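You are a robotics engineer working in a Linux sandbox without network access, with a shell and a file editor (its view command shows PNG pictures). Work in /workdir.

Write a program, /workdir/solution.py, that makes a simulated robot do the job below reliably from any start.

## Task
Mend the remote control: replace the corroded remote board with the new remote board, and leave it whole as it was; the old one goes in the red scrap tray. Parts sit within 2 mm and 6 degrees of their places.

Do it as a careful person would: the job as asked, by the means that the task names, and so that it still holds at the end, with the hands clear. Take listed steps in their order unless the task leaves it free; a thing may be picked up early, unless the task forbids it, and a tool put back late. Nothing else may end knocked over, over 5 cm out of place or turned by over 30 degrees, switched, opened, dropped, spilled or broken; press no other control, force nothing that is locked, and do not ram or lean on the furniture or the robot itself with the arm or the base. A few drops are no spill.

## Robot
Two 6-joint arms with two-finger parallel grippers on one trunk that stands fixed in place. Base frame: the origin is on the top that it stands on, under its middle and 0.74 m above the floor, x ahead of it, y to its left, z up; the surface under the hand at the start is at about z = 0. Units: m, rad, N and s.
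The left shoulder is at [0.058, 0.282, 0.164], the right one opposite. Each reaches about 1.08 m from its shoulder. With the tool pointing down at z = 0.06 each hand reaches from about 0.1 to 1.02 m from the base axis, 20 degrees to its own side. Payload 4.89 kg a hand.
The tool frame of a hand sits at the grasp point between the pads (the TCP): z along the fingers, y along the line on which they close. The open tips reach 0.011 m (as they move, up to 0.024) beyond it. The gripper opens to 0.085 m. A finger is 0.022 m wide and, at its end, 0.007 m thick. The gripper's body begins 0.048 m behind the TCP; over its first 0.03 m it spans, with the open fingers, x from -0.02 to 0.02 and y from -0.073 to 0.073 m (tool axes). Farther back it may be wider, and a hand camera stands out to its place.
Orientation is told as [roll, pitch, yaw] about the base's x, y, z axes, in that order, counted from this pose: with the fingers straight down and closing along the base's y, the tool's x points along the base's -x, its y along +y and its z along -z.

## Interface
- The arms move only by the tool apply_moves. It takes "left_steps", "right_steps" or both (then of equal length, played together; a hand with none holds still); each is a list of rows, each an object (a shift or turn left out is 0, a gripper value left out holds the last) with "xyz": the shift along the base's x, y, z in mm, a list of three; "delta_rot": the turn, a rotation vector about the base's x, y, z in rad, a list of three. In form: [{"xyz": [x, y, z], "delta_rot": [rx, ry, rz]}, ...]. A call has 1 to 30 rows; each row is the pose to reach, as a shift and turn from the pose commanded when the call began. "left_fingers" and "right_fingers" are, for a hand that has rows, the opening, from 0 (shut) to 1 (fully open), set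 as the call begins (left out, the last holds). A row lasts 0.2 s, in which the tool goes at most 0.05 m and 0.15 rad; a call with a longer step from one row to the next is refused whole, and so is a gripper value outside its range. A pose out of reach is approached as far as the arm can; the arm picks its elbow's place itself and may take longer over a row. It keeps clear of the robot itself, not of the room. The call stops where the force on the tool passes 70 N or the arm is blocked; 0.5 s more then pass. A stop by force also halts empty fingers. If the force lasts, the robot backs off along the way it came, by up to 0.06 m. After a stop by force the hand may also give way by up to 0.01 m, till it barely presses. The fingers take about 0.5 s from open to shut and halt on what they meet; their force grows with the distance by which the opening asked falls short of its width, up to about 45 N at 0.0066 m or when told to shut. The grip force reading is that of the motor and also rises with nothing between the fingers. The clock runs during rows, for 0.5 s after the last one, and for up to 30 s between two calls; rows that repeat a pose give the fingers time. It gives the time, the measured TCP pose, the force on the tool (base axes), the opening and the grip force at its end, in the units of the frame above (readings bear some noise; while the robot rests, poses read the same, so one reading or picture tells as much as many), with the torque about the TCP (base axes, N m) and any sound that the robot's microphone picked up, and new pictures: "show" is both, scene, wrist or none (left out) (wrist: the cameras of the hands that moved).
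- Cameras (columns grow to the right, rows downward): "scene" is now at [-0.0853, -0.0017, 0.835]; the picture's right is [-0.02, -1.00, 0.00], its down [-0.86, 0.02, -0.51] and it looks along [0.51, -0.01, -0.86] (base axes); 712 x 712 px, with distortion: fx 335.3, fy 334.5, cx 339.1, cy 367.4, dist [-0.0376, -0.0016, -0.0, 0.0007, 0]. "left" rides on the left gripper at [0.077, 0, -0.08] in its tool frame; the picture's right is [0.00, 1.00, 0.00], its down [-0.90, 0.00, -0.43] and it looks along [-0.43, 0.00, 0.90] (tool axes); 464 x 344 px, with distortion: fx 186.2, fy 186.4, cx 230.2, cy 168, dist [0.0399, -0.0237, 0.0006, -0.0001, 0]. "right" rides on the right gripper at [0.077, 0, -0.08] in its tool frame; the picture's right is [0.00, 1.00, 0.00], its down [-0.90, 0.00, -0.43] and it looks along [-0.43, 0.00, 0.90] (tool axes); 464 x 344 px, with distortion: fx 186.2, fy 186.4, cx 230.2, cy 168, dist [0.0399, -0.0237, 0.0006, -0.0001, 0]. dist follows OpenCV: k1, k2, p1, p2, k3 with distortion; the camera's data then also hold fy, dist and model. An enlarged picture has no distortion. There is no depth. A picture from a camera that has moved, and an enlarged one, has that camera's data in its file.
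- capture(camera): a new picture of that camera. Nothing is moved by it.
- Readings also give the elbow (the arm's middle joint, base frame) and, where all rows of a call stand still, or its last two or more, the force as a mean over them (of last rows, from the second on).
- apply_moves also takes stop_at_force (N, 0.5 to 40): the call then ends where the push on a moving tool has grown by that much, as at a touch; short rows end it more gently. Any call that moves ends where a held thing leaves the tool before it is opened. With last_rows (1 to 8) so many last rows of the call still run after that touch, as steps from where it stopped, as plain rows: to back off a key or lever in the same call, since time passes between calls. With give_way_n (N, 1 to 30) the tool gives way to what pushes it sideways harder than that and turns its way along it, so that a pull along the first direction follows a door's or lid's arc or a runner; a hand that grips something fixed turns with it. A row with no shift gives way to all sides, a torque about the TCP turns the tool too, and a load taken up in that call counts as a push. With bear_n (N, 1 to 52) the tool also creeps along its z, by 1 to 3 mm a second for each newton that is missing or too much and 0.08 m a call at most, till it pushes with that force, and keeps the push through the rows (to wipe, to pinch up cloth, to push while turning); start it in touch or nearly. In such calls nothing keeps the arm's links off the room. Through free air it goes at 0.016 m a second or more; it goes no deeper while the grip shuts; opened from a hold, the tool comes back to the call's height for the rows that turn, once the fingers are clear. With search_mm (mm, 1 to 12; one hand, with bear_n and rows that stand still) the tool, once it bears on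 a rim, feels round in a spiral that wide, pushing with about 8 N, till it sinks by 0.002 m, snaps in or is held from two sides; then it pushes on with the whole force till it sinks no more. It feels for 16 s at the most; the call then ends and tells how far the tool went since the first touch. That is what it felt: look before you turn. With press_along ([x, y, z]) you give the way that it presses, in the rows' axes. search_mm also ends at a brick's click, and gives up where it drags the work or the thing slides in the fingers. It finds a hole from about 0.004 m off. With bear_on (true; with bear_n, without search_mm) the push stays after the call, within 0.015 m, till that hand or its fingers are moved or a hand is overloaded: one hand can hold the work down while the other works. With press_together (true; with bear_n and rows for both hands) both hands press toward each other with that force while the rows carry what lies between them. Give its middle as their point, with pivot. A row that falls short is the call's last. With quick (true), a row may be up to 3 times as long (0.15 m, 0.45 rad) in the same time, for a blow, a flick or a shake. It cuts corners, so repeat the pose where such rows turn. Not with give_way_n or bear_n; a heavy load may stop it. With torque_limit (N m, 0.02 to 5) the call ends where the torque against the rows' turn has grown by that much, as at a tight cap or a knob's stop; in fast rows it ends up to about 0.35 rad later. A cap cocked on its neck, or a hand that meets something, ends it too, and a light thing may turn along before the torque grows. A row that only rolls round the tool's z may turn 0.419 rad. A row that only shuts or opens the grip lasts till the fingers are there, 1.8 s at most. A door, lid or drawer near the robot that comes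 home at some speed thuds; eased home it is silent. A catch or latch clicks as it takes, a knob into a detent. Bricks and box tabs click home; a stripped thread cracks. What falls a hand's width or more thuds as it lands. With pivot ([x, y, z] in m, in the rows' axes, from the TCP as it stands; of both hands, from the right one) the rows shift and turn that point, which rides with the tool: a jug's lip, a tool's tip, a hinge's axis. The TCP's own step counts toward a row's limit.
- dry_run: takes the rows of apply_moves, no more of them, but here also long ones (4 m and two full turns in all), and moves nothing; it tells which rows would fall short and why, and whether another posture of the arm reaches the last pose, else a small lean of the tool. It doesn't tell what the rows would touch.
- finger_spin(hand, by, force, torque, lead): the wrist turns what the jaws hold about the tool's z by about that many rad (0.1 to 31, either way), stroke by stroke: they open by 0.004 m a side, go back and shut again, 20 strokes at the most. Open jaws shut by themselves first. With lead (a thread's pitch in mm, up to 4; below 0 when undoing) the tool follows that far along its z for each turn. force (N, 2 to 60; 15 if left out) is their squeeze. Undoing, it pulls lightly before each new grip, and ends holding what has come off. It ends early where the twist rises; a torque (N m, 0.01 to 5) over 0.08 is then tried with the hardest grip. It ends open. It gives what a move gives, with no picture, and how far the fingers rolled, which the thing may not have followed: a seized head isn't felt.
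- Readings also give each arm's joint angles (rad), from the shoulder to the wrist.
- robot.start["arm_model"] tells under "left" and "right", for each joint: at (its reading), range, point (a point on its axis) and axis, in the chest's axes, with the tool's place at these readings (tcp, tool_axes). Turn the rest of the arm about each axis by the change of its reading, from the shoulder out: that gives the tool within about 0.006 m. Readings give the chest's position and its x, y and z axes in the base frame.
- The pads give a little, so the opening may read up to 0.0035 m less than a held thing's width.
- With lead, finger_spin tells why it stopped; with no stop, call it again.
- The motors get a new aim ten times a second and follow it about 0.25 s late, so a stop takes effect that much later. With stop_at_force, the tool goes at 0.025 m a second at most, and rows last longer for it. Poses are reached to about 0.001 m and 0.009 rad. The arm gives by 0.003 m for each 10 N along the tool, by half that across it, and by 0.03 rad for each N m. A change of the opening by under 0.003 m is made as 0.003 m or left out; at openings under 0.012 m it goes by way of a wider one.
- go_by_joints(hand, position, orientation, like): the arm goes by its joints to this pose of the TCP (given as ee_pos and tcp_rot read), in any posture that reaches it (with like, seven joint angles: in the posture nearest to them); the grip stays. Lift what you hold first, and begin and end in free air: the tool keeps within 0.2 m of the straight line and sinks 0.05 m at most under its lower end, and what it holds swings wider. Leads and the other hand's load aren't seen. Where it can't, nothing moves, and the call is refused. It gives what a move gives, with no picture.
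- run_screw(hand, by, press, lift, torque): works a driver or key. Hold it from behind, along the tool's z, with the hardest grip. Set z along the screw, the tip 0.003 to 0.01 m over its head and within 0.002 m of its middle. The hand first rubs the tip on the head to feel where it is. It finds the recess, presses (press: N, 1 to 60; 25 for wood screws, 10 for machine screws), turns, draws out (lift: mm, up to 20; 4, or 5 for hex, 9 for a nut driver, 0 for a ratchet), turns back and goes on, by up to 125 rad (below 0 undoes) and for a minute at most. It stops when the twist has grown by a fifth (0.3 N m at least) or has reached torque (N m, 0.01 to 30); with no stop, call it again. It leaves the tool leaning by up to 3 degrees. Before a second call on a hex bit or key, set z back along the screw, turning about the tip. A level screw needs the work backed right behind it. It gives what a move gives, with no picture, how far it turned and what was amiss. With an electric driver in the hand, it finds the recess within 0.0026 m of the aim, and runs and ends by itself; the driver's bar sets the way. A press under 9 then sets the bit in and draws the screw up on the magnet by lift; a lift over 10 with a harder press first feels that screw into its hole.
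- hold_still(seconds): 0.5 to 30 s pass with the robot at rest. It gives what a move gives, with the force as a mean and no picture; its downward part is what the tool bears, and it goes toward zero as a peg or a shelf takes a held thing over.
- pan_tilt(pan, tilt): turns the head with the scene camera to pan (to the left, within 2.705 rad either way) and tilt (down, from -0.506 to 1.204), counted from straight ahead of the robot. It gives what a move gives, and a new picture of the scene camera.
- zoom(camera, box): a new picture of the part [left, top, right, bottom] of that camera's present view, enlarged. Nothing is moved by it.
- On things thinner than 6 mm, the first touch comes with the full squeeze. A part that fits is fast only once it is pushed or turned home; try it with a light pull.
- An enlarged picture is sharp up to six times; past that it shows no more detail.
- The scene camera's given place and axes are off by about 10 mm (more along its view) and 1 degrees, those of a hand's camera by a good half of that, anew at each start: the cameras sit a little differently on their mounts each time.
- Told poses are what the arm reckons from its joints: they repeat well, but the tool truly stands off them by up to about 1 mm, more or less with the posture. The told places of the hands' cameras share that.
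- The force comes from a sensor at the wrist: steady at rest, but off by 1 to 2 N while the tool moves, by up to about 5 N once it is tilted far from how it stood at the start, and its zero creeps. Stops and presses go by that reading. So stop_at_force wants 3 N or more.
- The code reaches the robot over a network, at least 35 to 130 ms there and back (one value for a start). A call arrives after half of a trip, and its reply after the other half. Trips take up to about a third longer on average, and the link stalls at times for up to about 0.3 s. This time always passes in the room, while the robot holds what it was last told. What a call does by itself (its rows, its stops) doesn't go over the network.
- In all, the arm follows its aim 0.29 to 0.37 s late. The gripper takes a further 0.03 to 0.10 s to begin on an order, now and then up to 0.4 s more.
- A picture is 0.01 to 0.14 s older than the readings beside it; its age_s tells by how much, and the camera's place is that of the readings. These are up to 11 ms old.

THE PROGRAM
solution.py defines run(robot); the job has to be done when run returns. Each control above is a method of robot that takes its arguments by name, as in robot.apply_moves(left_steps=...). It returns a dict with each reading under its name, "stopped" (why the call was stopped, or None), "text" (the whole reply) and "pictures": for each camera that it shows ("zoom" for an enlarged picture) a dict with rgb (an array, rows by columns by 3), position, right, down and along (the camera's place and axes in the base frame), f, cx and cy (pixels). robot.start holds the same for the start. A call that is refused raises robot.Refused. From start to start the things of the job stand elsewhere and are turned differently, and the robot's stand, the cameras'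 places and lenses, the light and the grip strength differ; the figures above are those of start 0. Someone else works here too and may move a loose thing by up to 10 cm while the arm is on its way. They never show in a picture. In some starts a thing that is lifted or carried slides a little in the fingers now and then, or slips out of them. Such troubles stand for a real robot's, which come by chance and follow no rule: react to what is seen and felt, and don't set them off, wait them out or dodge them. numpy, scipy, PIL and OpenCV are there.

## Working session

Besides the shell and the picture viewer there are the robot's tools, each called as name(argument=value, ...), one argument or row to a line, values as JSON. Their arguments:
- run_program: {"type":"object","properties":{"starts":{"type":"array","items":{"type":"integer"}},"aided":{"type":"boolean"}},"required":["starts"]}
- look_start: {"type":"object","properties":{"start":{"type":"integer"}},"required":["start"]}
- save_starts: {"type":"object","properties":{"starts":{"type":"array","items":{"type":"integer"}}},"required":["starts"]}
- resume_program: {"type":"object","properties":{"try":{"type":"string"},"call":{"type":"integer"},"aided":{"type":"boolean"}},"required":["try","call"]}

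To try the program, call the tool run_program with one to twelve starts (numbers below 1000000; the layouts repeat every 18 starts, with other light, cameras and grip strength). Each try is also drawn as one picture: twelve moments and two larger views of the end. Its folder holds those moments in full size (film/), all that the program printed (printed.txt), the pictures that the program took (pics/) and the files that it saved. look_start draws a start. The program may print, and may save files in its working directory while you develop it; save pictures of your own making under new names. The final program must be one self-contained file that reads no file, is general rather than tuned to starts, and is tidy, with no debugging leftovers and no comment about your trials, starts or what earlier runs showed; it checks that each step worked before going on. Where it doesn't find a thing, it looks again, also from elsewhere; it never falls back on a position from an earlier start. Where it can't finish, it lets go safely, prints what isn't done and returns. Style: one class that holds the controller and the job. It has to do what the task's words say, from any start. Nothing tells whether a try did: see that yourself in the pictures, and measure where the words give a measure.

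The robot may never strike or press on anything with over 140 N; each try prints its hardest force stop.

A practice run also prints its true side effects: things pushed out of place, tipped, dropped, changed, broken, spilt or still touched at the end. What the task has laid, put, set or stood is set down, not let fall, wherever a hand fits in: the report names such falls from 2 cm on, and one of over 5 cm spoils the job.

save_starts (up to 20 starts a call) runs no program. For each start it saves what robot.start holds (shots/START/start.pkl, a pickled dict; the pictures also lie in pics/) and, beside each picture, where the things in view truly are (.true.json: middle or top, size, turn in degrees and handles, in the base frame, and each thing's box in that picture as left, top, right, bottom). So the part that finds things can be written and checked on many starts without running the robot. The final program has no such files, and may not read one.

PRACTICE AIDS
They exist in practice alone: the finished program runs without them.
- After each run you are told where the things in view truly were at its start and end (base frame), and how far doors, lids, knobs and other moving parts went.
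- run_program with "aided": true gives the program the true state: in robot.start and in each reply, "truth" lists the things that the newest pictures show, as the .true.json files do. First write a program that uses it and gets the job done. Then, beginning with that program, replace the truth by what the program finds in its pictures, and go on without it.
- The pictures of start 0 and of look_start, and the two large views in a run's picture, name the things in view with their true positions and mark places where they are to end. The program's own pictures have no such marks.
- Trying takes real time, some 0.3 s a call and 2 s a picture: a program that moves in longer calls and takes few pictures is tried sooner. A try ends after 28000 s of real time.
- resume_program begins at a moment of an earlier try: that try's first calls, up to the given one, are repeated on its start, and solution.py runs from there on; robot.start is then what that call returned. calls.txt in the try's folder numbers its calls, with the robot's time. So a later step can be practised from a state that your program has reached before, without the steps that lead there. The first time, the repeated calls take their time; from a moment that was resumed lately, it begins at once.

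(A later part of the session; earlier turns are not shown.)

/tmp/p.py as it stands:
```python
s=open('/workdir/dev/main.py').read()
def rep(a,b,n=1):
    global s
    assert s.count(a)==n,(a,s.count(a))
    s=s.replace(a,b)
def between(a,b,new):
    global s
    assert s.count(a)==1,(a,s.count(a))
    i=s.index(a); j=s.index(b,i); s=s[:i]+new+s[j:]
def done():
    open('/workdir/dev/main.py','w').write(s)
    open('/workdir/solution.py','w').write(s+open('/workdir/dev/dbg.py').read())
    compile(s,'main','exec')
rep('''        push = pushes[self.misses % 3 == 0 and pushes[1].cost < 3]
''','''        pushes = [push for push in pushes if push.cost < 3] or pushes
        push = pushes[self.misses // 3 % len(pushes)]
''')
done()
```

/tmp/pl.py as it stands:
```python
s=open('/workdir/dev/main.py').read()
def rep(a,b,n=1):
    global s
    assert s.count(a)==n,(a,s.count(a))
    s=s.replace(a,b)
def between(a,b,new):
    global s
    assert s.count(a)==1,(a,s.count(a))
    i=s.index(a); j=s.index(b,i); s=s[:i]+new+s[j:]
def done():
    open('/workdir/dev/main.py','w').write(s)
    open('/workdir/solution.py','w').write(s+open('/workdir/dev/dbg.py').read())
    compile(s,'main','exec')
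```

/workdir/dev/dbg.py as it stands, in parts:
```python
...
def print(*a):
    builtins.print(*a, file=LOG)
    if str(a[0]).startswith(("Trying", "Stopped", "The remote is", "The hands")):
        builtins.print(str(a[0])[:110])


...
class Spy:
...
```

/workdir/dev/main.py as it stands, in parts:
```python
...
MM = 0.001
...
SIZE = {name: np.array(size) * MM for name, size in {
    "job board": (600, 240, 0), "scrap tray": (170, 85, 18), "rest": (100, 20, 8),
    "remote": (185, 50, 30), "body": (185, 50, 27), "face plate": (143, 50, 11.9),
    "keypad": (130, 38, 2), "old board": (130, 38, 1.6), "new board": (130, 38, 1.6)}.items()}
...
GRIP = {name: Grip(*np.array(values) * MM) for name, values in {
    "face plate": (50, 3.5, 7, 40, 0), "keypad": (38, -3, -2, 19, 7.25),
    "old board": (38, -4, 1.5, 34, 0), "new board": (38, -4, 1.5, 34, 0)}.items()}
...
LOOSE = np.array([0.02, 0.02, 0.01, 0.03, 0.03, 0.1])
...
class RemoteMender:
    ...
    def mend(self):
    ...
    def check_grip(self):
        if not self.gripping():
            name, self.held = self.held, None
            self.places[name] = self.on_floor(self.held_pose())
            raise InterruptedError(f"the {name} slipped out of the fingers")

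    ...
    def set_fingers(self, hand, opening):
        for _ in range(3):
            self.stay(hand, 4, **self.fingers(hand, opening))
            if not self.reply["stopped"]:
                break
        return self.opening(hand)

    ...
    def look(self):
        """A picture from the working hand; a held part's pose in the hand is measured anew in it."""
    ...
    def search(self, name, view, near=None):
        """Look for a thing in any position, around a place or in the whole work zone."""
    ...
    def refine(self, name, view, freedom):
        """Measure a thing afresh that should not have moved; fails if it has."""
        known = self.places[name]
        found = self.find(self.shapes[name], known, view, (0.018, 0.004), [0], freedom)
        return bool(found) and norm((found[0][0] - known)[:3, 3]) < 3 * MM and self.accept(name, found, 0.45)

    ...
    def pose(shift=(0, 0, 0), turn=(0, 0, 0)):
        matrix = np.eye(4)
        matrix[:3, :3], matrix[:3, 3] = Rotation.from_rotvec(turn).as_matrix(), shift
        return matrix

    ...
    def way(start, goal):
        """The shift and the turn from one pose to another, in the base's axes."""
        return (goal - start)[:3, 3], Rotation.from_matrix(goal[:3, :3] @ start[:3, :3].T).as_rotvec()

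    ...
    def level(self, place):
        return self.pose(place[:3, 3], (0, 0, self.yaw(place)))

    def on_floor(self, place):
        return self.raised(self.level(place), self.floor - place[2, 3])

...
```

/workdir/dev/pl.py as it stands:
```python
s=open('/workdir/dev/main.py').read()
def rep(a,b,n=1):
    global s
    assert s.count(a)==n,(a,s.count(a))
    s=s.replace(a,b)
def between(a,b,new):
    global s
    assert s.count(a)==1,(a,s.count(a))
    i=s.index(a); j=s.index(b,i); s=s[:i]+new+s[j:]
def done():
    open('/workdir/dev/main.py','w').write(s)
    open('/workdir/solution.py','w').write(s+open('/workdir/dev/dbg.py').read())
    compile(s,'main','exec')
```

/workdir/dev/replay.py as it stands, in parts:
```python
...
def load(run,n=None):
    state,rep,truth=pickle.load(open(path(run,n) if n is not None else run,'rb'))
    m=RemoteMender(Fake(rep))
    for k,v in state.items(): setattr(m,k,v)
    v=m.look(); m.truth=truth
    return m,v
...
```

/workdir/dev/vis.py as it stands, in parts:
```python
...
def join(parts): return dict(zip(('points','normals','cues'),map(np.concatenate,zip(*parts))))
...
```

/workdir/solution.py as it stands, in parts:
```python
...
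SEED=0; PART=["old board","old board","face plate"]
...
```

run_program(
  starts=[28,29,30,33,35,37,38,40],
  aided=true,
)

```text
start 28: the program ran to its end; ended at 627 s after 336 calls; force stops 0; side effects: none; picture: runs/053_start28/film.png
truly, at the start (base frame, m): remote body middle [0.328, 0.01, 0.02], turned -87.0 degrees; new remote board middle [0.427, -0.192, 0.016], turned -91.0 degrees; rubber keypad middle [0.327, 0.03, 0.032], turned -87.0 degrees; face plate middle [0.327, 0.03, 0.026], turned -87.0 degrees; red scrap tray top [0.367, 0.228, 0.011], turned 89.0 degrees; remote control leaflet middle [0.616, -0.061, 0.133], turned -90.0 degrees; scrap tray middle [0.367, 0.228, 0.016], turned -91.0 degrees; job board middle [0.354, 0.019, 0.008], turned -91.0 degrees
truly, at the end (base frame, m): remote body middle [0.329, 0.01, 0.02], turned -87.0 degrees; new remote board middle [0.427, -0.192, 0.016], turned -91.0 degrees; rubber keypad middle [0.346, -0.189, 0.02], turned -93.0 degrees; face plate middle [0.278, -0.191, 0.013], turned -90.0 degrees; corroded remote board middle [0.287, -0.225, 0.019], turned 108.0 degrees; red scrap tray top [0.367, 0.228, 0.011], turned 89.0 degrees; blue t-shirt middle [0.504, 0.651, 0.046], its own corners (two of the hem, then the upper outer ends) [[0.461, 0.553, 0.002], [0.48, 0.585, 0.001], [0.544, 0.555, 0.03], [0.529, 0.555, 0.004]], the middle of its top edge [0.525, 0.71, 0.079], 13% lying open; scrap tray middle [0.367, 0.228, 0.016], turned -91.0 degrees
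drop old board by scrap tray #145 [be pushed clear first.] ok 26
drop old board by rest 0 #175 [hand cannot reach there.] [hand cannot reach there.] [hand cannot reach there.] [be pushed clear first.] ok 96
drop old board by rest 1 #274 [find the old board]

start 29: the program ran to its end; ended at 510 s after 308 calls; force stops 0; side effects: rc worn is still touched; picture: runs/053_start29/film.png
truly, at the start (base frame, m): remote body middle [0.296, -0.051, 0.02], turned -83.0 degrees; new remote board middle [0.422, -0.211, 0.016], turned -90.0 degrees; rubber keypad middle [0.294, -0.031, 0.032], turned -83.0 degrees; face plate middle [0.294, -0.031, 0.026], turned -83.0 degrees; red scrap tray top [0.356, 0.208, 0.011], turned 90.0 degrees; remote control leaflet middle [0.61, -0.07, 0.133], turned -88.0 degrees; scrap tray middle [0.356, 0.208, 0.016], turned -90.0 degrees; job board middle [0.347, -0.002, 0.008], turned -90.0 degrees
truly, at the end (base frame, m): remote body middle [0.295, -0.05, 0.02], turned -83.0 degrees; new remote board middle [0.422, -0.211, 0.016], turned -90.0 degrees; rubber keypad middle [0.348, -0.219, 0.02], turned -90.0 degrees; face plate middle [0.273, -0.227, 0.013], turned -90.0 degrees; corroded remote board middle [0.334, 0.004, 0.045], turned -84.0 degrees; red scrap tray top [0.356, 0.208, 0.011], turned 90.0 degrees; job board middle [0.347, -0.002, 0.008], turned -90.0 degrees; scrap tray middle [0.356, 0.208, 0.016], turned -90.0 degrees; remote control leaflet middle [0.61, -0.07, 0.133], turned -88.0 degrees
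drop old board by body #152 [be pushed clear first.] ok 27
drop old board by rest 0 #181 ok 20
drop old board by rest 1 #203 ok 17
drop old board by body #224 [be pushed clear first.] [as the tool got.] ok 40
drop old board by body #267 [be pushed clear first.] [be pushed clear first.] ok 41

start 30: the program ran to its end; ended at 825 s after 486 calls; force stops 0; side effects: none; picture: runs/053_start30/film.png
truly, at the start (base frame, m): remote body middle [0.335, -0.053, 0.02], turned -66.0 degrees; new remote board middle [0.442, -0.197, 0.016], turned -85.0 degrees; rubber keypad middle [0.326, -0.035, 0.032], turned -66.0 degrees; face plate middle [0.326, -0.035, 0.026], turned -66.0 degrees; red scrap tray top [0.344, 0.216, 0.011], turned 95.0 degrees; remote control leaflet middle [0.62, 0.07, 0.133], turned -91.0 degrees; scrap tray middle [0.344, 0.216, 0.016], turned -85.0 degrees; job board middle [0.35, 0.006, 0.008], turned -85.0 degrees
truly, at the end (base frame, m): remote body middle [0.311, -0.062, 0.02], turned -68.0 degrees; new remote board middle [0.439, -0.197, 0.016], turned -85.0 degrees; rubber keypad middle [0.291, -0.21, 0.02], turned -84.0 degrees; face plate middle [0.414, -0.013, 0.013], turned -85.0 degrees; corroded remote board middle [0.367, -0.079, 0.008], turned -69.0 degrees; red scrap tray top [0.344, 0.216, 0.011], turned 95.0 degrees; job board middle [0.35, 0.006, 0.008], turned -85.0 degrees; remote control leaflet middle [0.62, 0.07, 0.133], turned -91.0 degrees; scrap tray middle [0.344, 0.216, 0.016], turned -85.0 degrees
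drop old board by body #149 [be pushed clear first.] [be pushed clear first.] [be pushed clear first.] [be pushed clear first.] ok 73
drop old board by rest 2 #225 [be pushed clear first.] [be pushed clear first.] ok 49
drop old board by rest 0 #278 [out of the fingers.] ok 30
drop old board by body #311 [be pushed clear first.] [be pushed clear first.] [be pushed clear first.] [be pushed clear first.] [be pushed clear first.] [be pushed clear first.] [be pushed clear first.] [be pushed clear first.] [be pushed clear first.] [be pushed clear first.] [be pushed clear first.] [be pushed clear first.] [be pushed clear first.] [be pushed clear first.] [Stopped could not take]

start 33: the program ran to its end; ended at 280 s after 167 calls; force stops 0; side effects: none; picture: runs/053_start33/film.png
truly, at the start (base frame, m): remote body middle [0.324, 0.004, 0.02], turned -123.0 degrees; new remote board middle [0.405, -0.195, 0.016], turned -95.0 degrees; rubber keypad middle [0.334, 0.02, 0.032], turned -123.0 degrees; face plate middle [0.334, 0.02, 0.026], turned -123.0 degrees; red scrap tray top [0.376, 0.229, 0.011], turned 85.0 degrees; remote control leaflet middle [0.617, 0.009, 0.133], turned -93.0 degrees; scrap tray middle [0.376, 0.229, 0.016], turned -95.0 degrees; job board middle [0.348, 0.02, 0.008], turned -95.0 degrees
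truly, at the end (base frame, m): remote body middle [0.323, 0.002, 0.02], turned -123.0 degrees; new remote board middle [0.405, -0.195, 0.016], turned -95.0 degrees; rubber keypad middle [0.331, -0.189, 0.02], turned -95.0 degrees; face plate middle [0.255, -0.183, 0.013], turned -95.0 degrees; corroded remote board middle [0.405, 0.018, 0.008], turned -122.0 degrees; red scrap tray top [0.376, 0.229, 0.011], turned 85.0 degrees; blue t-shirt middle [0.504, 0.651, 0.046], its own corners (two of the hem, then the upper outer ends) [[0.461, 0.553, 0.002], [0.48, 0.585, 0.001], [0.544, 0.555, 0.03], [0.529, 0.555, 0.004]], the middle of its top edge [0.525, 0.71, 0.079], 13% lying open; scrap tray middle [0.376, 0.229, 0.016], turned -95.0 degrees
drop old board by body #148 [find the old board]

start 35: the program ran to its end; ended at 616 s after 339 calls; force stops 0; side effects: none; picture: runs/053_start35/film.png
truly, at the start (base frame, m): remote body middle [0.329, -0.027, 0.02], turned -79.0 degrees; new remote board middle [0.437, -0.195, 0.016], turned -88.0 degrees; rubber keypad middle [0.325, -0.008, 0.032], turned -79.0 degrees; face plate middle [0.325, -0.008, 0.026], turned -79.0 degrees; red scrap tray top [0.356, 0.222, 0.011], turned 92.0 degrees; remote control leaflet middle [0.603, 0.001, 0.133], turned -89.0 degrees; scrap tray middle [0.356, 0.222, 0.016], turned -88.0 degrees; job board middle [0.354, 0.012, 0.008], turned -88.0 degrees
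truly, at the end (base frame, m): remote body middle [0.327, -0.028, 0.02], turned -78.0 degrees; new remote board middle [0.437, -0.195, 0.016], turned -88.0 degrees; rubber keypad middle [0.36, -0.199, 0.02], turned -88.0 degrees; face plate middle [0.286, -0.201, 0.013], turned -88.0 degrees; corroded remote board middle [0.369, 0.031, 0.008], turned -79.0 degrees; red scrap tray top [0.356, 0.222, 0.011], turned 92.0 degrees; blue t-shirt middle [0.504, 0.651, 0.046], its own corners (two of the hem, then the upper outer ends) [[0.461, 0.553, 0.002], [0.48, 0.585, 0.001], [0.544, 0.555, 0.03], [0.529, 0.555, 0.004]], the middle of its top edge [0.525, 0.71, 0.079], 13% lying open; scrap tray middle [0.356, 0.222, 0.016], turned -88.0 degrees
drop old board by body #139 [be pushed clear first.] [out of the fingers.] ok 46
drop old board by rest 0 #189 [be pushed clear first.] ok 28
drop old board by body #221 [be pushed clear first.] ok 34
drop old board by scrap tray #259 ok 18
drop old board by body #280 [find the old board]

start 37: the program ran to its end; ended at 347 s after 182 calls; force stops 0; side effects: none; picture: runs/053_start37/film.png
truly, at the start (base frame, m): remote body middle [0.338, 0.059, 0.02], turned -130.0 degrees; new remote board middle [0.386, -0.205, 0.016], turned -98.0 degrees; rubber keypad middle [0.351, 0.074, 0.032], turned -130.0 degrees; face plate middle [0.351, 0.074, 0.026], turned -130.0 degrees; red scrap tray top [0.381, 0.22, 0.011], turned 82.0 degrees; remote control leaflet middle [0.625, 0.015, 0.133], turned -90.0 degrees; scrap tray middle [0.381, 0.22, 0.016], turned -98.0 degrees; job board middle [0.341, 0.014, 0.008], turned -98.0 degrees
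truly, at the end (base frame, m): remote body middle [0.338, 0.059, 0.02], turned -130.0 degrees; new remote board middle [0.385, -0.205, 0.016], turned -99.0 degrees; rubber keypad middle [0.311, -0.194, 0.02], turned -98.0 degrees; face plate middle [0.237, -0.184, 0.013], turned -98.0 degrees; corroded remote board middle [0.372, -0.216, 0.017], turned -122.0 degrees; red scrap tray top [0.381, 0.22, 0.011], turned 82.0 degrees; blue t-shirt middle [0.504, 0.651, 0.046], its own corners (two of the hem, then the upper outer ends) [[0.461, 0.553, 0.002], [0.48, 0.585, 0.001], [0.544, 0.555, 0.03], [0.529, 0.555, 0.004]], the middle of its top edge [0.525, 0.71, 0.079], 13% lying open; scrap tray middle [0.381, 0.22, 0.016], turned -98.0 degrees
drop old board by rest 0 #151 [find the old board]

start 38: the program ran to its end; ended at 487 s after 298 calls; force stops 0; side effects: rc worn is still touched; picture: runs/053_start38/film.png
truly, at the start (base frame, m): remote body middle [0.237, 0.111, 0.02], turned -45.0 degrees; new remote board middle [0.338, -0.135, 0.016], turned -87.0 degrees; rubber keypad middle [0.223, 0.126, 0.032], turned -45.0 degrees; face plate middle [0.223, 0.126, 0.026], turned -45.0 degrees; red scrap tray top [0.252, 0.281, 0.011], turned 93.0 degrees; remote control leaflet middle [0.516, 0.052, 0.133], turned -88.0 degrees; blue t-shirt middle [0.404, 0.701, 0.046], its own corners (two of the hem, then the upper outer ends) [[0.361, 0.603, 0.002], [0.38, 0.635, 0.001], [0.444, 0.605, 0.03], [0.429, 0.605, 0.004]], the middle of its top edge [0.425, 0.76, 0.079], 13% lying open; job board middle [0.253, 0.071, 0.008], turned -87.0 degrees; scrap tray middle [0.252, 0.281, 0.016], turned -87.0 degrees
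truly, at the end (base frame, m): remote body middle [0.237, 0.112, 0.02], turned -45.0 degrees; new remote board middle [0.338, -0.135, 0.016], turned -87.0 degrees; rubber keypad middle [0.263, -0.138, 0.02], turned -87.0 degrees; face plate middle [0.188, -0.143, 0.013], turned -87.0 degrees; corroded remote board middle [0.288, 0.226, 0.059], turned -9.0 degrees; red scrap tray top [0.252, 0.281, 0.011], turned 93.0 degrees; scrap tray middle [0.252, 0.281, 0.016], turned -87.0 degrees; job board middle [0.253, 0.071, 0.008], turned -87.0 degrees; remote control leaflet middle [0.516, 0.052, 0.133], turned -88.0 degrees
drop old board by rest 0 #168 [be pushed clear first.] ok 31
drop old board by rest 1 #203 ok 18
drop old board by body #223 [out of the fingers.] ok 29
drop old board by body #255 [be pushed clear first.] ok 27
drop old board by scrap tray #285 ok 13

start 40: the program ran to its end; ended at 507 s after 296 calls; force stops 0; side effects: none; picture: runs/053_start40/film.png
truly, at the start (base frame, m): remote body middle [0.238, 0.082, 0.02], turned -91.0 degrees; new remote board middle [0.378, -0.075, 0.016], turned -87.0 degrees; rubber keypad middle [0.238, 0.102, 0.032], turned -91.0 degrees; face plate middle [0.238, 0.102, 0.026], turned -91.0 degrees; red scrap tray top [0.291, 0.341, 0.011], turned 93.0 degrees; remote control leaflet middle [0.573, 0.079, 0.133], turned -91.0 degrees; blue t-shirt middle [0.453, 0.752, 0.046], its own corners (two of the hem, then the upper outer ends) [[0.411, 0.653, 0.002], [0.429, 0.685, 0.001], [0.493, 0.655, 0.03], [0.479, 0.655, 0.004]], the middle of its top edge [0.475, 0.81, 0.079], 13% lying open; job board middle [0.292, 0.131, 0.008], turned -87.0 degrees
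truly, at the end (base frame, m): remote body middle [0.239, 0.082, 0.02], turned -91.0 degrees; new remote board middle [0.378, -0.075, 0.016], turned -87.0 degrees; rubber keypad middle [0.239, 0.103, 0.032], turned -91.0 degrees; face plate middle [0.241, 0.187, 0.027], turned -59.0 degrees; corroded remote board middle [0.239, 0.103, 0.026], turned -91.0 degrees; red scrap tray top [0.291, 0.341, 0.011], turned 93.0 degrees; job board middle [0.292, 0.131, 0.008], turned -87.0 degrees; scrap tray middle [0.291, 0.341, 0.016], turned -87.0 degrees; remote control leaflet middle [0.573, 0.079, 0.133], turned -91.0 degrees
drop face plate by rest 2 #109 ok 17
drop face plate by rest 0 #129 ok 13
drop face plate by body #145 [as the tool got.] [as the tool got.] [as the tool got.] [be pushed clear first.] [longer where it was.] [longer where it was.] [longer where it was.] [hand cannot reach there.] [longer where it was.] [longer where it was.] [longer where it was.] [be pushed clear first.] [longer where it was.] [longer where it was.] [Stopped could not take]
```

```bash
cd /workdir; python3 - <<'EOF'
import glob,cv2,numpy as np,re
ims=[]
for s,n in ((28,274),(33,148),(35,280),(37,151),(40,145),(30,480)):
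    fs=sorted(glob.glob(f'runs/053_start{s}/pics/*_left.png'))
    f=[f for f in fs if int(re.search(r'(\d+)_left',f).group(1))>n]
    f=f[0] if f else fs[-1]
    print(f); im=cv2.imread(f); ims.append(cv2.resize(im,None,fx=1.3,fy=1.3,interpolation=cv2.INTER_CUBIC))
cv2.imwrite('pics/s.png',np.vstack([np.hstack(ims[:3]),np.hstack(ims[3:])]))
EOF
```

```text
runs/053_start28/pics/292_left.png
runs/053_start33/pics/149_left.png
runs/053_start35/pics/285_left.png
runs/053_start37/pics/153_left.png
runs/053_start40/pics/154_left.png
runs/053_start30/pics/488_left.png
```

View /workdir/pics/s.png

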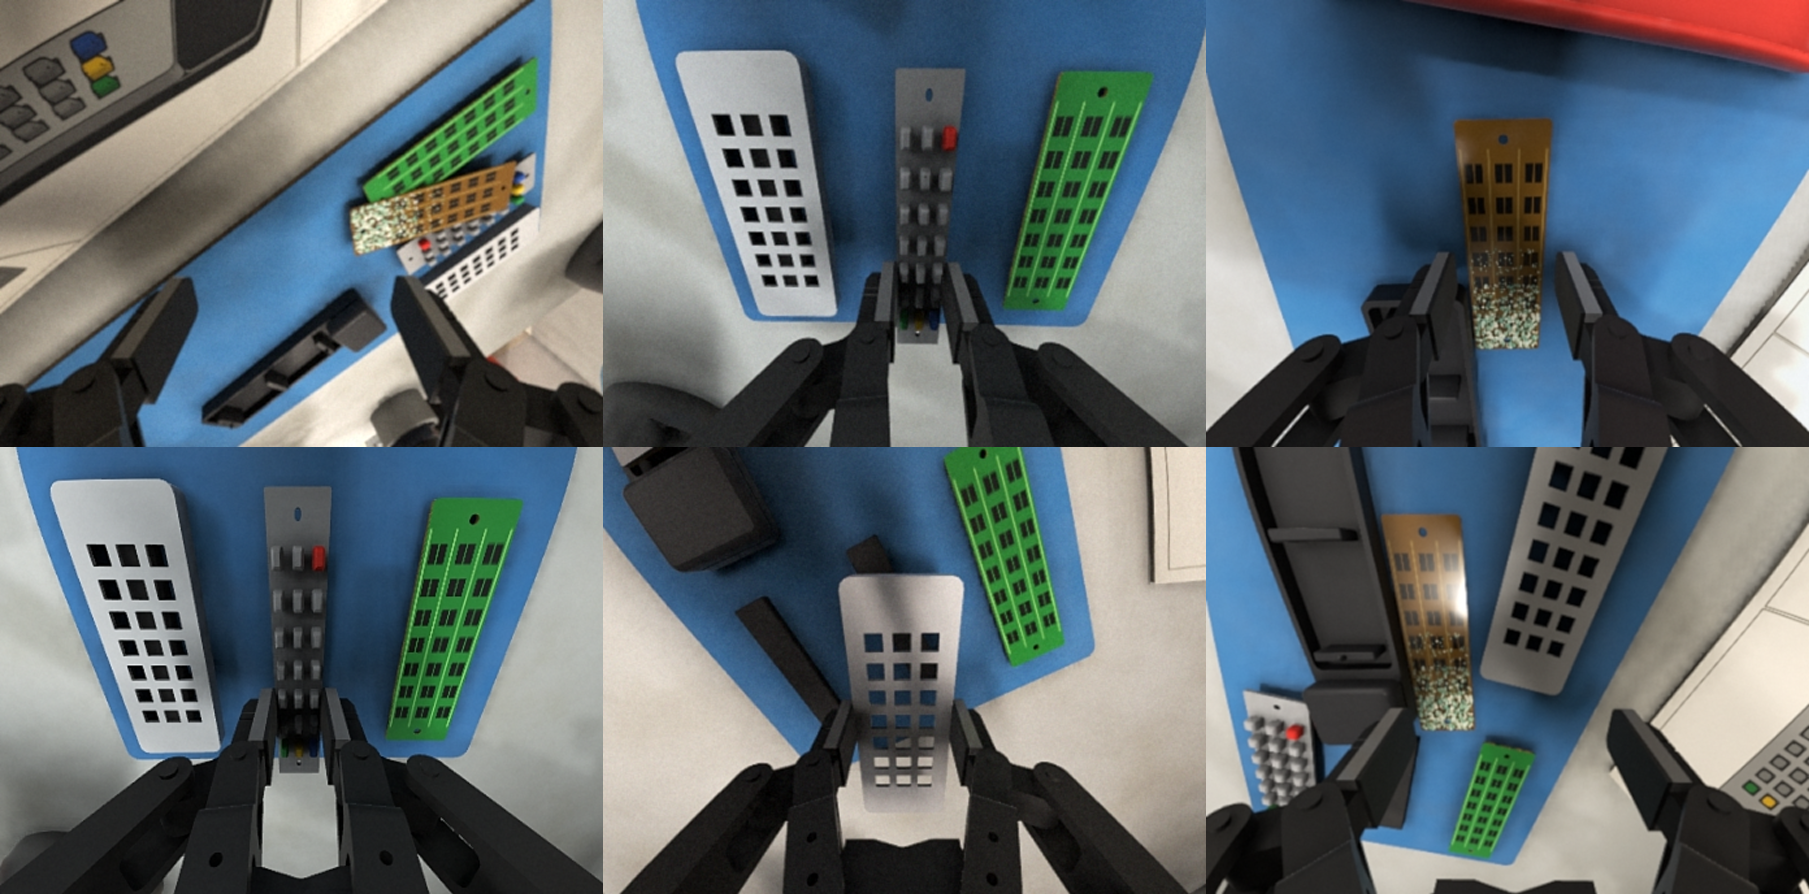

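```bash
cd /workdir; cat > dev/show.py <<'EOF'
import sys,glob,cv2,numpy as np,re,pickle
ims=[]
for a in sys.argv[1:]:
    r,s,n=map(int,a.split(','))
    fs=sorted(glob.glob(f'/workdir/runs/{r:03d}_start{s}/look*.pkl'))
    f=[f for f in fs if int(re.search(r'look(\d+)',f).group(1))>=n]
    f=f[0] if f else fs[-1]
    st,rep,tr=pickle.load(open(f,'rb'))
    im=rep['pictures'][st['hand']]['rgb'][...,::-1]
    print(f,[(k,t['centre'],t['tilt']) for k,t in tr.items() if k in('corroded remote board',) and 'centre' in t])
    ims.append(cv2.resize(im,None,fx=1.15,fy=1.15,interpolation=cv2.INTER_CUBIC))
while len(ims)%3 and len(ims)>3: ims.append(ims[0]*0)
cv2.imwrite('/workdir/pics/s.png',np.vstack([np.hstack(ims[i:i+3]) for i in range(0,len(ims),3)]))
EOF
python3 dev/show.py 53,28,275 53,33,149 53,35,281 53,37,152 53,40,146 53,40,230
```

```text
/workdir/runs/053_start28/look278.pkl [('corroded remote board', [0.287, -0.225, 0.019], 0)]
/workdir/runs/053_start33/look152.pkl [('corroded remote board', [0.405, 0.018, 0.008], 180)]
/workdir/runs/053_start35/look284.pkl [('corroded remote board', [0.369, 0.031, 0.008], 180)]
/workdir/runs/053_start37/look155.pkl [('corroded remote board', [0.372, -0.216, 0.017], 0)]
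/workdir/runs/053_start40/look149.pkl [('corroded remote board', [0.239, 0.102, 0.026], 0)]
/workdir/runs/053_start40/look240.pkl [('corroded remote board', [0.239, 0.102, 0.026], 0)]
```

View /workdir/pics/s.png

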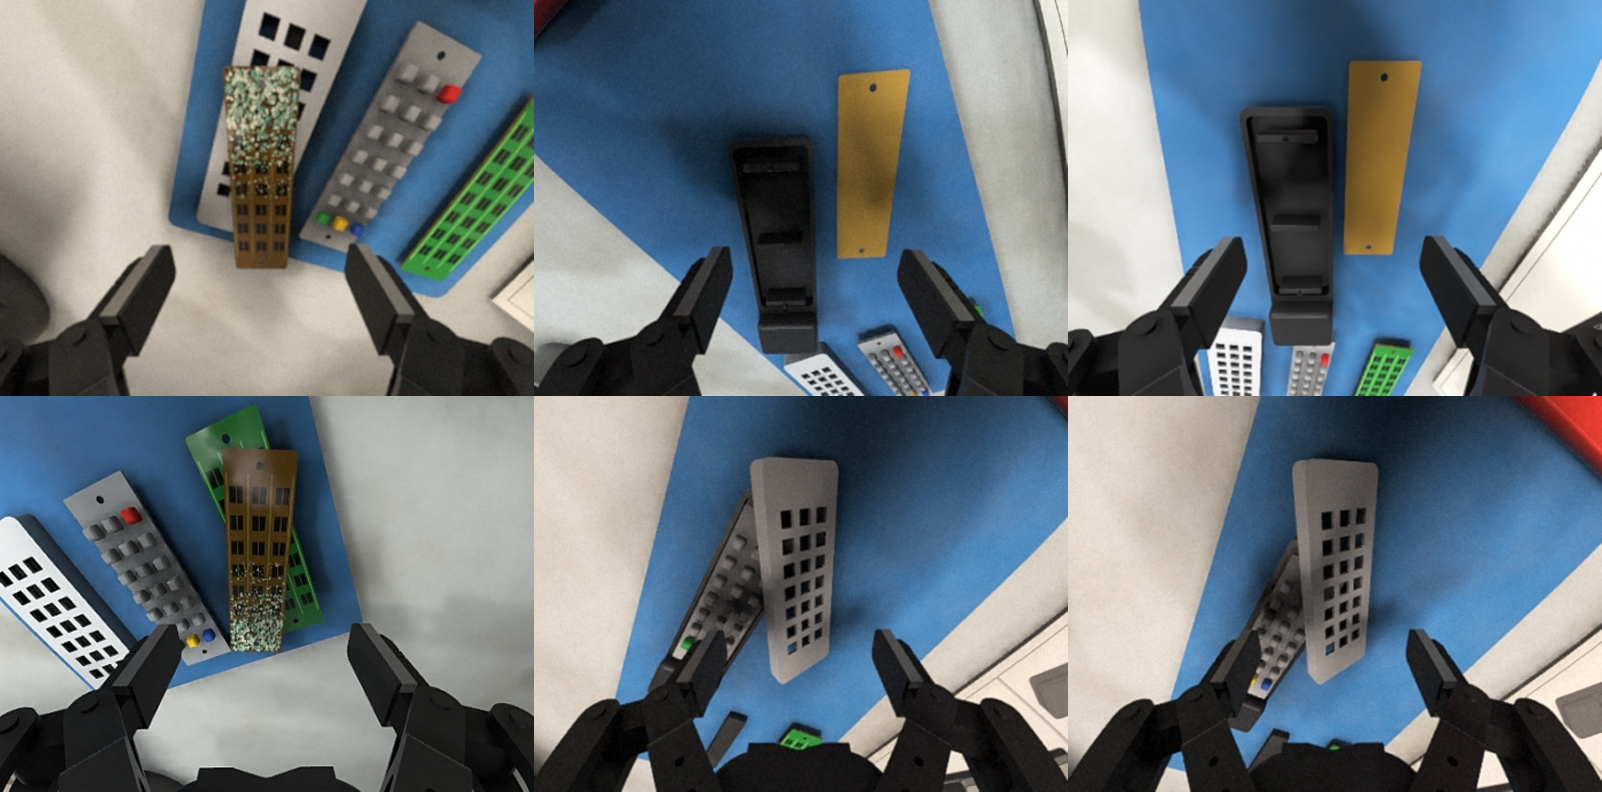

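```bash
cd /workdir; awk '/#145 /,/#215 /' runs/053_start40/log.txt | cut -c1-185 | grep -v "left_fingers': 1.0\|n3 .*0.0[78]" | head -60
```

```text
  #145 255s l n1 [0.2738, 0.138, 0.0765] [-0.059, -0.004, -1.016] F[-0.1, 0.0, -0.2] w0.056 g0.1  
===== take
  #146 256s l n2 [0.2737, 0.1381, 0.08] [-0.059, -0.004, -1.016] F[-0.1, -0.3, -0.1] w0.056 g0.1  
  #148 259s l n4 [0.2834, 0.1209, 0.0698] [0.002, -0.003, -1.016] F[0.6, -1.6, -0.1] w0.0853 g0.0 {'stop_at_force': 7} 
  #149 260s l n1 [0.2834, 0.1209, 0.0698] [0.002, -0.005, -1.016] F[0.5, -1.2, 0.1] w0.0853 g0.0 {'show': 'wrist'} 
 ACCEPT [0.26, 0.22, 0.19, 0.26] face plate at [270.2 136.8  22.1] yaw -57.6 tilt 38.2 | ERR xy [-2.8 -2.2] z 15.1 yaw 0.4 (tilt 39, age 0)
  #152 266s l n6 [0.3012, 0.088, 0.0588] [0.002, -0.005, -1.007] F[-0.2, 0.1, 0.4] w0.0472 g0.1 {'stop_at_force': 7} 
  #153 268s l n5 [0.3014, 0.0876, 0.0474] [-0.003, -0.002, -1.002] F[0.8, 0.3, 0.3] w0.0472 g0.0 {'stop_at_force': 7} 
  #154 269s l n1 [0.3013, 0.0877, 0.0473] [-0.003, -0.002, -1.002] F[0.4, 0.6, 0.3] w0.0472 g0.0 {'show': 'wrist'} 
 ACCEPT [0.63, 0.29, 0.22] face plate at [269.9 136.5  22.3] yaw -57.6 tilt 38.2 | ERR xy [-3.1 -2.5] z 15.3 yaw 0.4 (tilt 39, age 0)
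  #155 271s l n6 [0.3029, 0.0885, 0.0369] [0.007, -0.002, -1.002] F[0.9, 0.5, 2.1] w0.0476 g0.8 {'stop_at_force': 7} ['stopped in row 6 (left hand): the force on the tool changed by as 
Trying again to take: stopped in row 6 (left hand): the force on the tool changed by as much as was asked; the commanded pose now lies on the row's line, as far along as the tool got.
  #156 273s l n7 [0.3024, 0.0885, 0.0796] [0.005, -0.002, -1.0] F[-0.2, -0.3, -0.6] w0.0472 g0.1  
  #159 277s l n1 [0.2806, 0.1194, 0.071] [-0.003, 0.002, -1.009] F[0.4, 0.9, 0.4] w0.0853 g0.1 {'show': 'wrist'} 
 ACCEPT [0.31, 0.3, 0.17, 0.23] face plate at [269.4 135.8  21.9] yaw -57.6 tilt 38.2 | ERR xy [-2.6 -3.2] z 14.9 yaw 0.4 (tilt 39, age 0)
  #162 283s l n6 [0.3004, 0.0868, 0.0591] [-0.003, 0.002, -1.009] F[-0.1, 0.3, 0.4] w0.0472 g0.0 {'stop_at_force': 7} 
  #163 285s l n5 [0.3003, 0.0866, 0.0481] [-0.003, 0.002, -1.009] F[0.3, 0.3, 0.9] w0.0472 g0.1 {'stop_at_force': 7} 
  #164 286s l n2 [0.3006, 0.0867, 0.0471] [-0.003, 0.002, -1.009] F[-0.2, 0.5, 0.9] w0.0472 g0.1  
  #165 287s l n2 [0.3006, 0.0867, 0.0471] [-0.003, 0.002, -1.009] F[-0.5, 0.5, 0.9] w0.0472 g0.0  
  #166 289s l n2 [0.3005, 0.0872, 0.0479] [-0.003, 0.002, -1.009] F[-0.1, 0.2, 0.0] w0.0472 g0.0  
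  #167 290s l n1 [0.3005, 0.0872, 0.0478] [-0.003, 0.002, -1.009] F[0.0, 0.7, -0.1] w0.0472 g0.0 {'show': 'wrist'} 
 ACCEPT [0.64, 0.25, 0.21] face plate at [269.4 136.   22.2] yaw -57.6 tilt 38.2 | ERR xy [-2.6 -3. ] z 15.2 yaw 0.4 (tilt 39, age 0)
  #168 292s l n6 [0.3017, 0.0877, 0.0367] [0.012, -0.002, -1.004] F[1.3, -0.1, 1.2] w0.0476 g0.7 {'stop_at_force': 7} ['stopped in row 6 (left hand): the force on the tool changed by as
Trying again to take: stopped in row 6 (left hand): the force on the tool changed by as much as was asked; the commanded pose now lies on the row's line, as far along as the tool got.
  #169 294s l n7 [0.3012, 0.088, 0.0799] [0.009, -0.002, -1.002] F[0.2, 0.0, -0.3] w0.0472 g0.1  
  #172 298s l n1 [0.2808, 0.1193, 0.0695] [0.002, 0.001, -1.002] F[0.4, 0.0, 0.9] w0.0853 g0.1 {'show': 'wrist'} 
 ACCEPT [0.32, 0.29, 0.17, 0.27] face plate at [268.8 135.5  21.9] yaw -58.1 tilt 38.3 | ERR xy [-3.2 -2.5] z 14.9 yaw -0.1 (tilt 39, age 0)
  #175 304s l n6 [0.3, 0.0864, 0.0585] [0.001, 0.002, -1.01] F[-0.1, -0.2, 0.6] w0.0472 g0.1 {'stop_at_force': 7} 
  #176 305s l n5 [0.3, 0.0864, 0.0478] [0.001, 0.002, -1.01] F[0.1, -0.2, 0.8] w0.0472 g0.2 {'stop_at_force': 7} 
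  #177 307s l n2 [0.3, 0.0864, 0.0478] [0.001, 0.002, -1.01] F[0.3, -0.3, 1.0] w0.0472 g0.1  
  #178 308s l n2 [0.299, 0.0865, 0.0477] [0.001, 0.002, -1.01] F[-0.1, -0.3, 0.7] w0.0472 g0.0  
  #179 309s l n1 [0.299, 0.0865, 0.0477] [0.001, 0.002, -1.01] F[0.1, -0.4, 0.3] w0.0472 g0.1 {'show': 'wrist'} 
 ACCEPT [0.65, 0.29, 0.21] face plate at [268.6 135.7  22.2] yaw -58.1 tilt 38.2 | ERR xy [-3.4 -2.3] z 15.2 yaw -0.1 (tilt 39, age 0)
  #180 311s l n6 [0.3009, 0.087, 0.0368] [0.014, 0.002, -1.01] F[1.1, 0.8, 0.5] w0.0476 g1.0 {'stop_at_force': 7} ['stopped in row 6 (left hand): the force on the tool changed by as muc
Trying again to take: stopped in row 6 (left hand): the force on the tool changed by as much as was asked; the commanded pose now lies on the row's line, as far along as the tool got.
  #181 313s l n7 [0.3003, 0.0874, 0.0796] [0.01, 0.0, -1.011] F[-0.2, 0.3, 0.6] w0.0472 g0.1  
  #183 316s l n4 [0.2803, 0.1191, 0.0703] [0.002, 0.007, -1.01] F[0.5, 0.2, 0.5] w0.0853 g0.0 {'stop_at_force': 7} 
  #184 317s l n1 [0.2803, 0.1192, 0.0703] [0.002, 0.007, -1.01] F[0.5, -0.4, 0.5] w0.0853 g0.1 {'show': 'wrist'} 
 ACCEPT [0.32, 0.28, 0.17, 0.25] face plate at [268.6 135.4  22.1] yaw -58.8 tilt 38.3 | ERR xy [-2.4 -2.6] z 15.1 yaw 0.2 (tilt 39, age 0)
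  #187 324s l n8 [0.3205, 0.0659, 0.0473] [0.003, 0.002, -1.025] F[0.5, -0.5, 0.7] w0.0 g22.6 {'stop_at_force': 7} 
  #188 326s l n6 [0.3206, 0.0658, 0.035] [0.003, 0.002, -1.025] F[0.6, 0.3, 0.3] w0.0 g22.4 {'stop_at_force': 7} 
  #189 327s l n2 [0.3192, 0.0658, 0.0349] [0.003, 0.002, -1.025] F[0.3, 0.2, -0.1] w0.0 g23.0  
  #190 328s l n2 [0.32, 0.065, 0.0351] [0.003, 0.002, -1.025] F[-0.1, 0.5, 0.5] w0.0 g22.4  
  #191 330s l n10 [0.32, 0.0649, 0.031] [0.003, 0.002, -1.025] F[0.1, 0.5, 1.6] w0.0 g22.6 {'stop_at_force': 4} ['stopped in row 8 (left hand): the force on the tool changed by as much'
  #192 332s l n2 [0.3202, 0.0651, 0.0319] [0.003, 0.002, -1.025] F[-0.1, 0.3, 0.8] w0.0 g22.5  
  #193 335s l n10 [0.3024, 0.094, 0.0316] [0.003, 0.002, -1.025] F[0.3, 0.6, 0.4] w0.0 g22.7 {'stop_at_force': 5} 
  #194 336s l n2 [0.3042, 0.0917, 0.0318] [0.003, 0.002, -1.025] F[0.5, 0.3, 0.7] w0.0 g22.3  
  #195 338s l n8 [0.3041, 0.092, 0.0801] [0.003, 0.002, -1.025] F[0.0, -0.7, -0.3] w0.0 g22.6  
Trying again to take: the face plate had to be pushed clear first.
  #198 342s l n1 [0.2614, 0.1475, 0.0704] [0.002, -0.003, -1.024] F[0.3, 0.0, 0.1] w0.0853 g0.1 {'show': 'wrist'} 
 ACCEPT [0.33, 0.31, 0.16, 0.31] face plate at [254.  159.7  22.1] yaw -58.6 tilt 38.3 | ERR xy [-3.  -2.3] z 15.1 yaw 0.4 (tilt 39, age 0)
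  #200 346s l n4 [0.2237, 0.2093, 0.0797] [0.002, -0.003, -1.024] F[0.8, -0.9, -0.1] w0.0472 g0.1 {'left_fingers': 0.554} 
  #201 348s l n6 [0.2237, 0.2092, 0.0591] [0.002, -0.003, -1.024] F[-0.7, 0.4, 0.1] w0.0472 g0.1 {'stop_at_force': 7} 
  #202 350s l n5 [0.2235, 0.2093, 0.0483] [0.002, -0.002, -1.024] F[-0.1, 0.3, 0.6] w0.0472 g0.1 {'stop_at_force': 7} 
  #203 351s l n2 [0.2237, 0.2091, 0.0472] [0.002, -0.003, -1.024] F[-0.5, 0.2, -0.1] w0.0472 g0.1  
  #204 352s l n1 [0.2237, 0.2091, 0.0473] [0.002, -0.003, -1.024] F[-0.4, 0.2, 0.2] w0.0472 g0.1 {'show': 'wrist'} 
Trying again to take: the face plate is no longer where it was.
  #205 354s l n6 [0.2239, 0.2091, 0.08] [-0.005, 0.002, -1.025] F[0.6, 0.5, 0.3] w0.0472 g0.1  
  #208 358s l n1 [0.2651, 0.1427, 0.07] [0.002, -0.004, -1.024] F[0.1, -0.6, -0.1] w0.0853 g0.1 {'show': 'wrist'} 
 ACCEPT [0.32, 0.31, 0.17, 0.27] face plate at [253.9 160.   22.1] yaw -58.6 tilt 38.2 | ERR xy [-3.1 -2. ] z 15.1 yaw 0.4 (tilt 39, age 0)
```

```bash
cd /workdir; awk '/#311 /,/#400 /' runs/053_start30/log.txt | cut -c1-150 | grep  "ACCEPT\|REJECT\|force': 5" | head -40
```

```text
 ACCEPT [0.65, 0.55, 0.4, 0.65] old board at [369.8 -12.8  13.1] yaw -70.1 tilt 10.8 | ERR xy [-1.2  0.2] z 6.1 yaw -0.1 (tilt 13, age 0)
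  #322 524s l n10 [0.3534, 0.0302, 0.0314] [0.0, 0.001, -1.222] F[-0.5, 0.1, 0.2] w0.0 g28.0 {'stop_at_force': 5} 
 ACCEPT [0.55, 0.34, 0.2, 0.56] old board at [380.3 -40.3  15. ] yaw -70.5 tilt 15.1 | ERR xy [-0.7  0.7] z 8.0 yaw -0.5 (tilt 15, age 0)
  #338 549s l n10 [0.3645, 0.0029, 0.0314] [0.0, -0.001, -1.229] F[-0.5, 0.9, 0.5] w0.0 g30.0 {'stop_at_force': 5} 
 ACCEPT [0.62, 0.32, 0.22, 0.65] old board at [391.5 -68.   17.4] yaw -70.1 tilt 18.7 | ERR xy [-1.5 -0. ] z 10.4 yaw -0.1 (tilt 19, age 0)
  #350 570s l n10 [0.3751, -0.0245, 0.0312] [-0.002, -0.002, -1.222] F[-0.2, 0.3, 0.0] w0.0 g28.0 {'stop_at_force': 5} 
 ACCEPT [0.75, 0.3, 0.23, 0.76] old board at [401.5 -95.4  17.4] yaw -67.6 tilt 1.0 | ERR xy [-1.5  0.6] z 0.4 yaw 0.4 (tilt 2, age 0)
  #361 590s l n10 [0.4014, -0.0953, 0.041] [0.003, 0.0, -2.752] F[0.0, 0.1, -0.3] w0.0501 g0.0 {'stop_at_force': 5} 
 ACCEPT [0.82, 0.32, 0.24] old board at [ 376.3 -107.9   10.4] yaw -69.0 tilt 2.2 | ERR xy [-0.7  0.1] z 3.4 yaw 0.0 (tilt 8, age 0)
  #373 612s l n10 [0.3923, -0.1506, 0.0314] [0.004, 0.0, -1.206] F[0.1, -0.3, -0.1] w0.0 g29.7 {'stop_at_force': 5} 
 ACCEPT [0.84, 0.27, 0.26] old board at [365.2 -79.    5.5] yaw -69.3 tilt 0.3 | ERR xy [-1.8 -0. ] z -1.5 yaw -0.3 (tilt 0, age 0)
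  #384 632s l n10 [0.3654, -0.0793, 0.0561] [0.0, 0.0, 0.36] F[-0.4, 0.5, 0.1] w0.0501 g0.0 {'stop_at_force': 5} 
 ACCEPT [0.34, 0.12, 0.1, 0.29] old board at [365.1 -78.9   6.2] yaw -69.2 tilt 0.2 | ERR xy [-1.9  0.1] z -0.8 yaw -0.2 (tilt 0, age 0)
  #395 654s l n10 [0.365, -0.0794, 0.0561] [0.0, -0.003, 0.367] F[-0.3, 0.3, 0.4] w0.0501 g0.1 {'stop_at_force': 5} 
```

```bash
cd /workdir; cat dev/pl.py - > /tmp/p.py <<'EOF'
rep('"face plate": (50, 3.5, 7, 40, 0)','"face plate": (50, 3.5, 10, 40, 0)')
rep('''        usual = GRIP.get(name, GRIP["face plate"])
        less = usual.width * (1 - self.places[name][2, 2])
        upright = usual._replace(width=usual.width - less, squeeze=usual.squeeze - less, upright=True)
''','''        usual = GRIP.get(name, GRIP["face plate"])
        span = np.abs(self.level(self.places[name])[:3, 1] @ self.places[name][:3, :3]) @ SIZE[name]
        upright = usual._replace(width=span, squeeze=span - 4 * MM, upright=True)
''')
rep('''            return self.on_floor(place)
''','''            return self.on_floor(self.places[name] @ self.pose((0, 0, SIZE[name][2] / 2)))
''')
rep('''        if not self.refine(name, self.look(), LOOSE):
            raise InterruptedError(f"the {name} is no longer where it was")
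        place = self.lying''','''        if not grip.upright and not self.refine(name, self.look(), LOOSE):
            raise InterruptedError(f"the {name} is no longer where it was")
        place = self.lying''')
done()
EOF
python3 /tmp/p.py
cat > dev/dropjob.py <<'EOF'


class Dropper(Dbg):
    def move(self, hand, goal, speed=0.18, **options):
        start = self.aims[hand]
        shift, turn = self.way(start, goal)
        if (self.held and hand == self.hand and norm(shift[:2]) > 0.05 and self.left > 0
                and self.held in PART and self.dropped != self.held and self.rng.random() < CHANCE):
            f = self.rng.random()
            mid = self.pose(start[:3, 3] + f * shift, f * turn)
            mid[:3, :3] = mid[:3, :3] @ start[:3, :3]
            super().move(hand, mid, speed)
            self.left -= 1
            self.dropped = self.held
            builtins.print(f"<{self.held} {f:.2f} #{self.robot.n}>", end=" ")
            print(f"DROP {self.held}")
            self.set_fingers(hand, self.grip.width + 0.006)
            self.check_grip()
        return super().move(hand, goal, speed, **options)


def run(robot):
    m = Dropper(Spy(robot))
    m.rng = np.random.default_rng(int(robot.start["pictures"]["scene"]["rgb"].sum()) % 100000 + SEED)
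    m.left, m.dropped = 6, None
    m.mend()
EOF
cat > dev/mkjob.sh <<'EOF'
#!/bin/bash
cd /workdir; (cat dev/main.py dev/dbg.py; echo "SEED=$1; CHANCE=$2; PART=$3"; cat ${4:-dev/dropjob.py}) | sed 's/builtins.print(str(a\[0\])\[:110\])/builtins.print("[" + " ".join(str(a[0]).split(":")[-1].split()[-4:]) + "]", end=" ") if "slipped" not in str(a[0]) else 0/' > solution.py
EOF
chmod +x dev/mkjob.sh; dev/mkjob.sh 0 0.9 '["old board","new board","face plate","keypad"]'; python3 -c "import solution"
```

```text
(no output)
```

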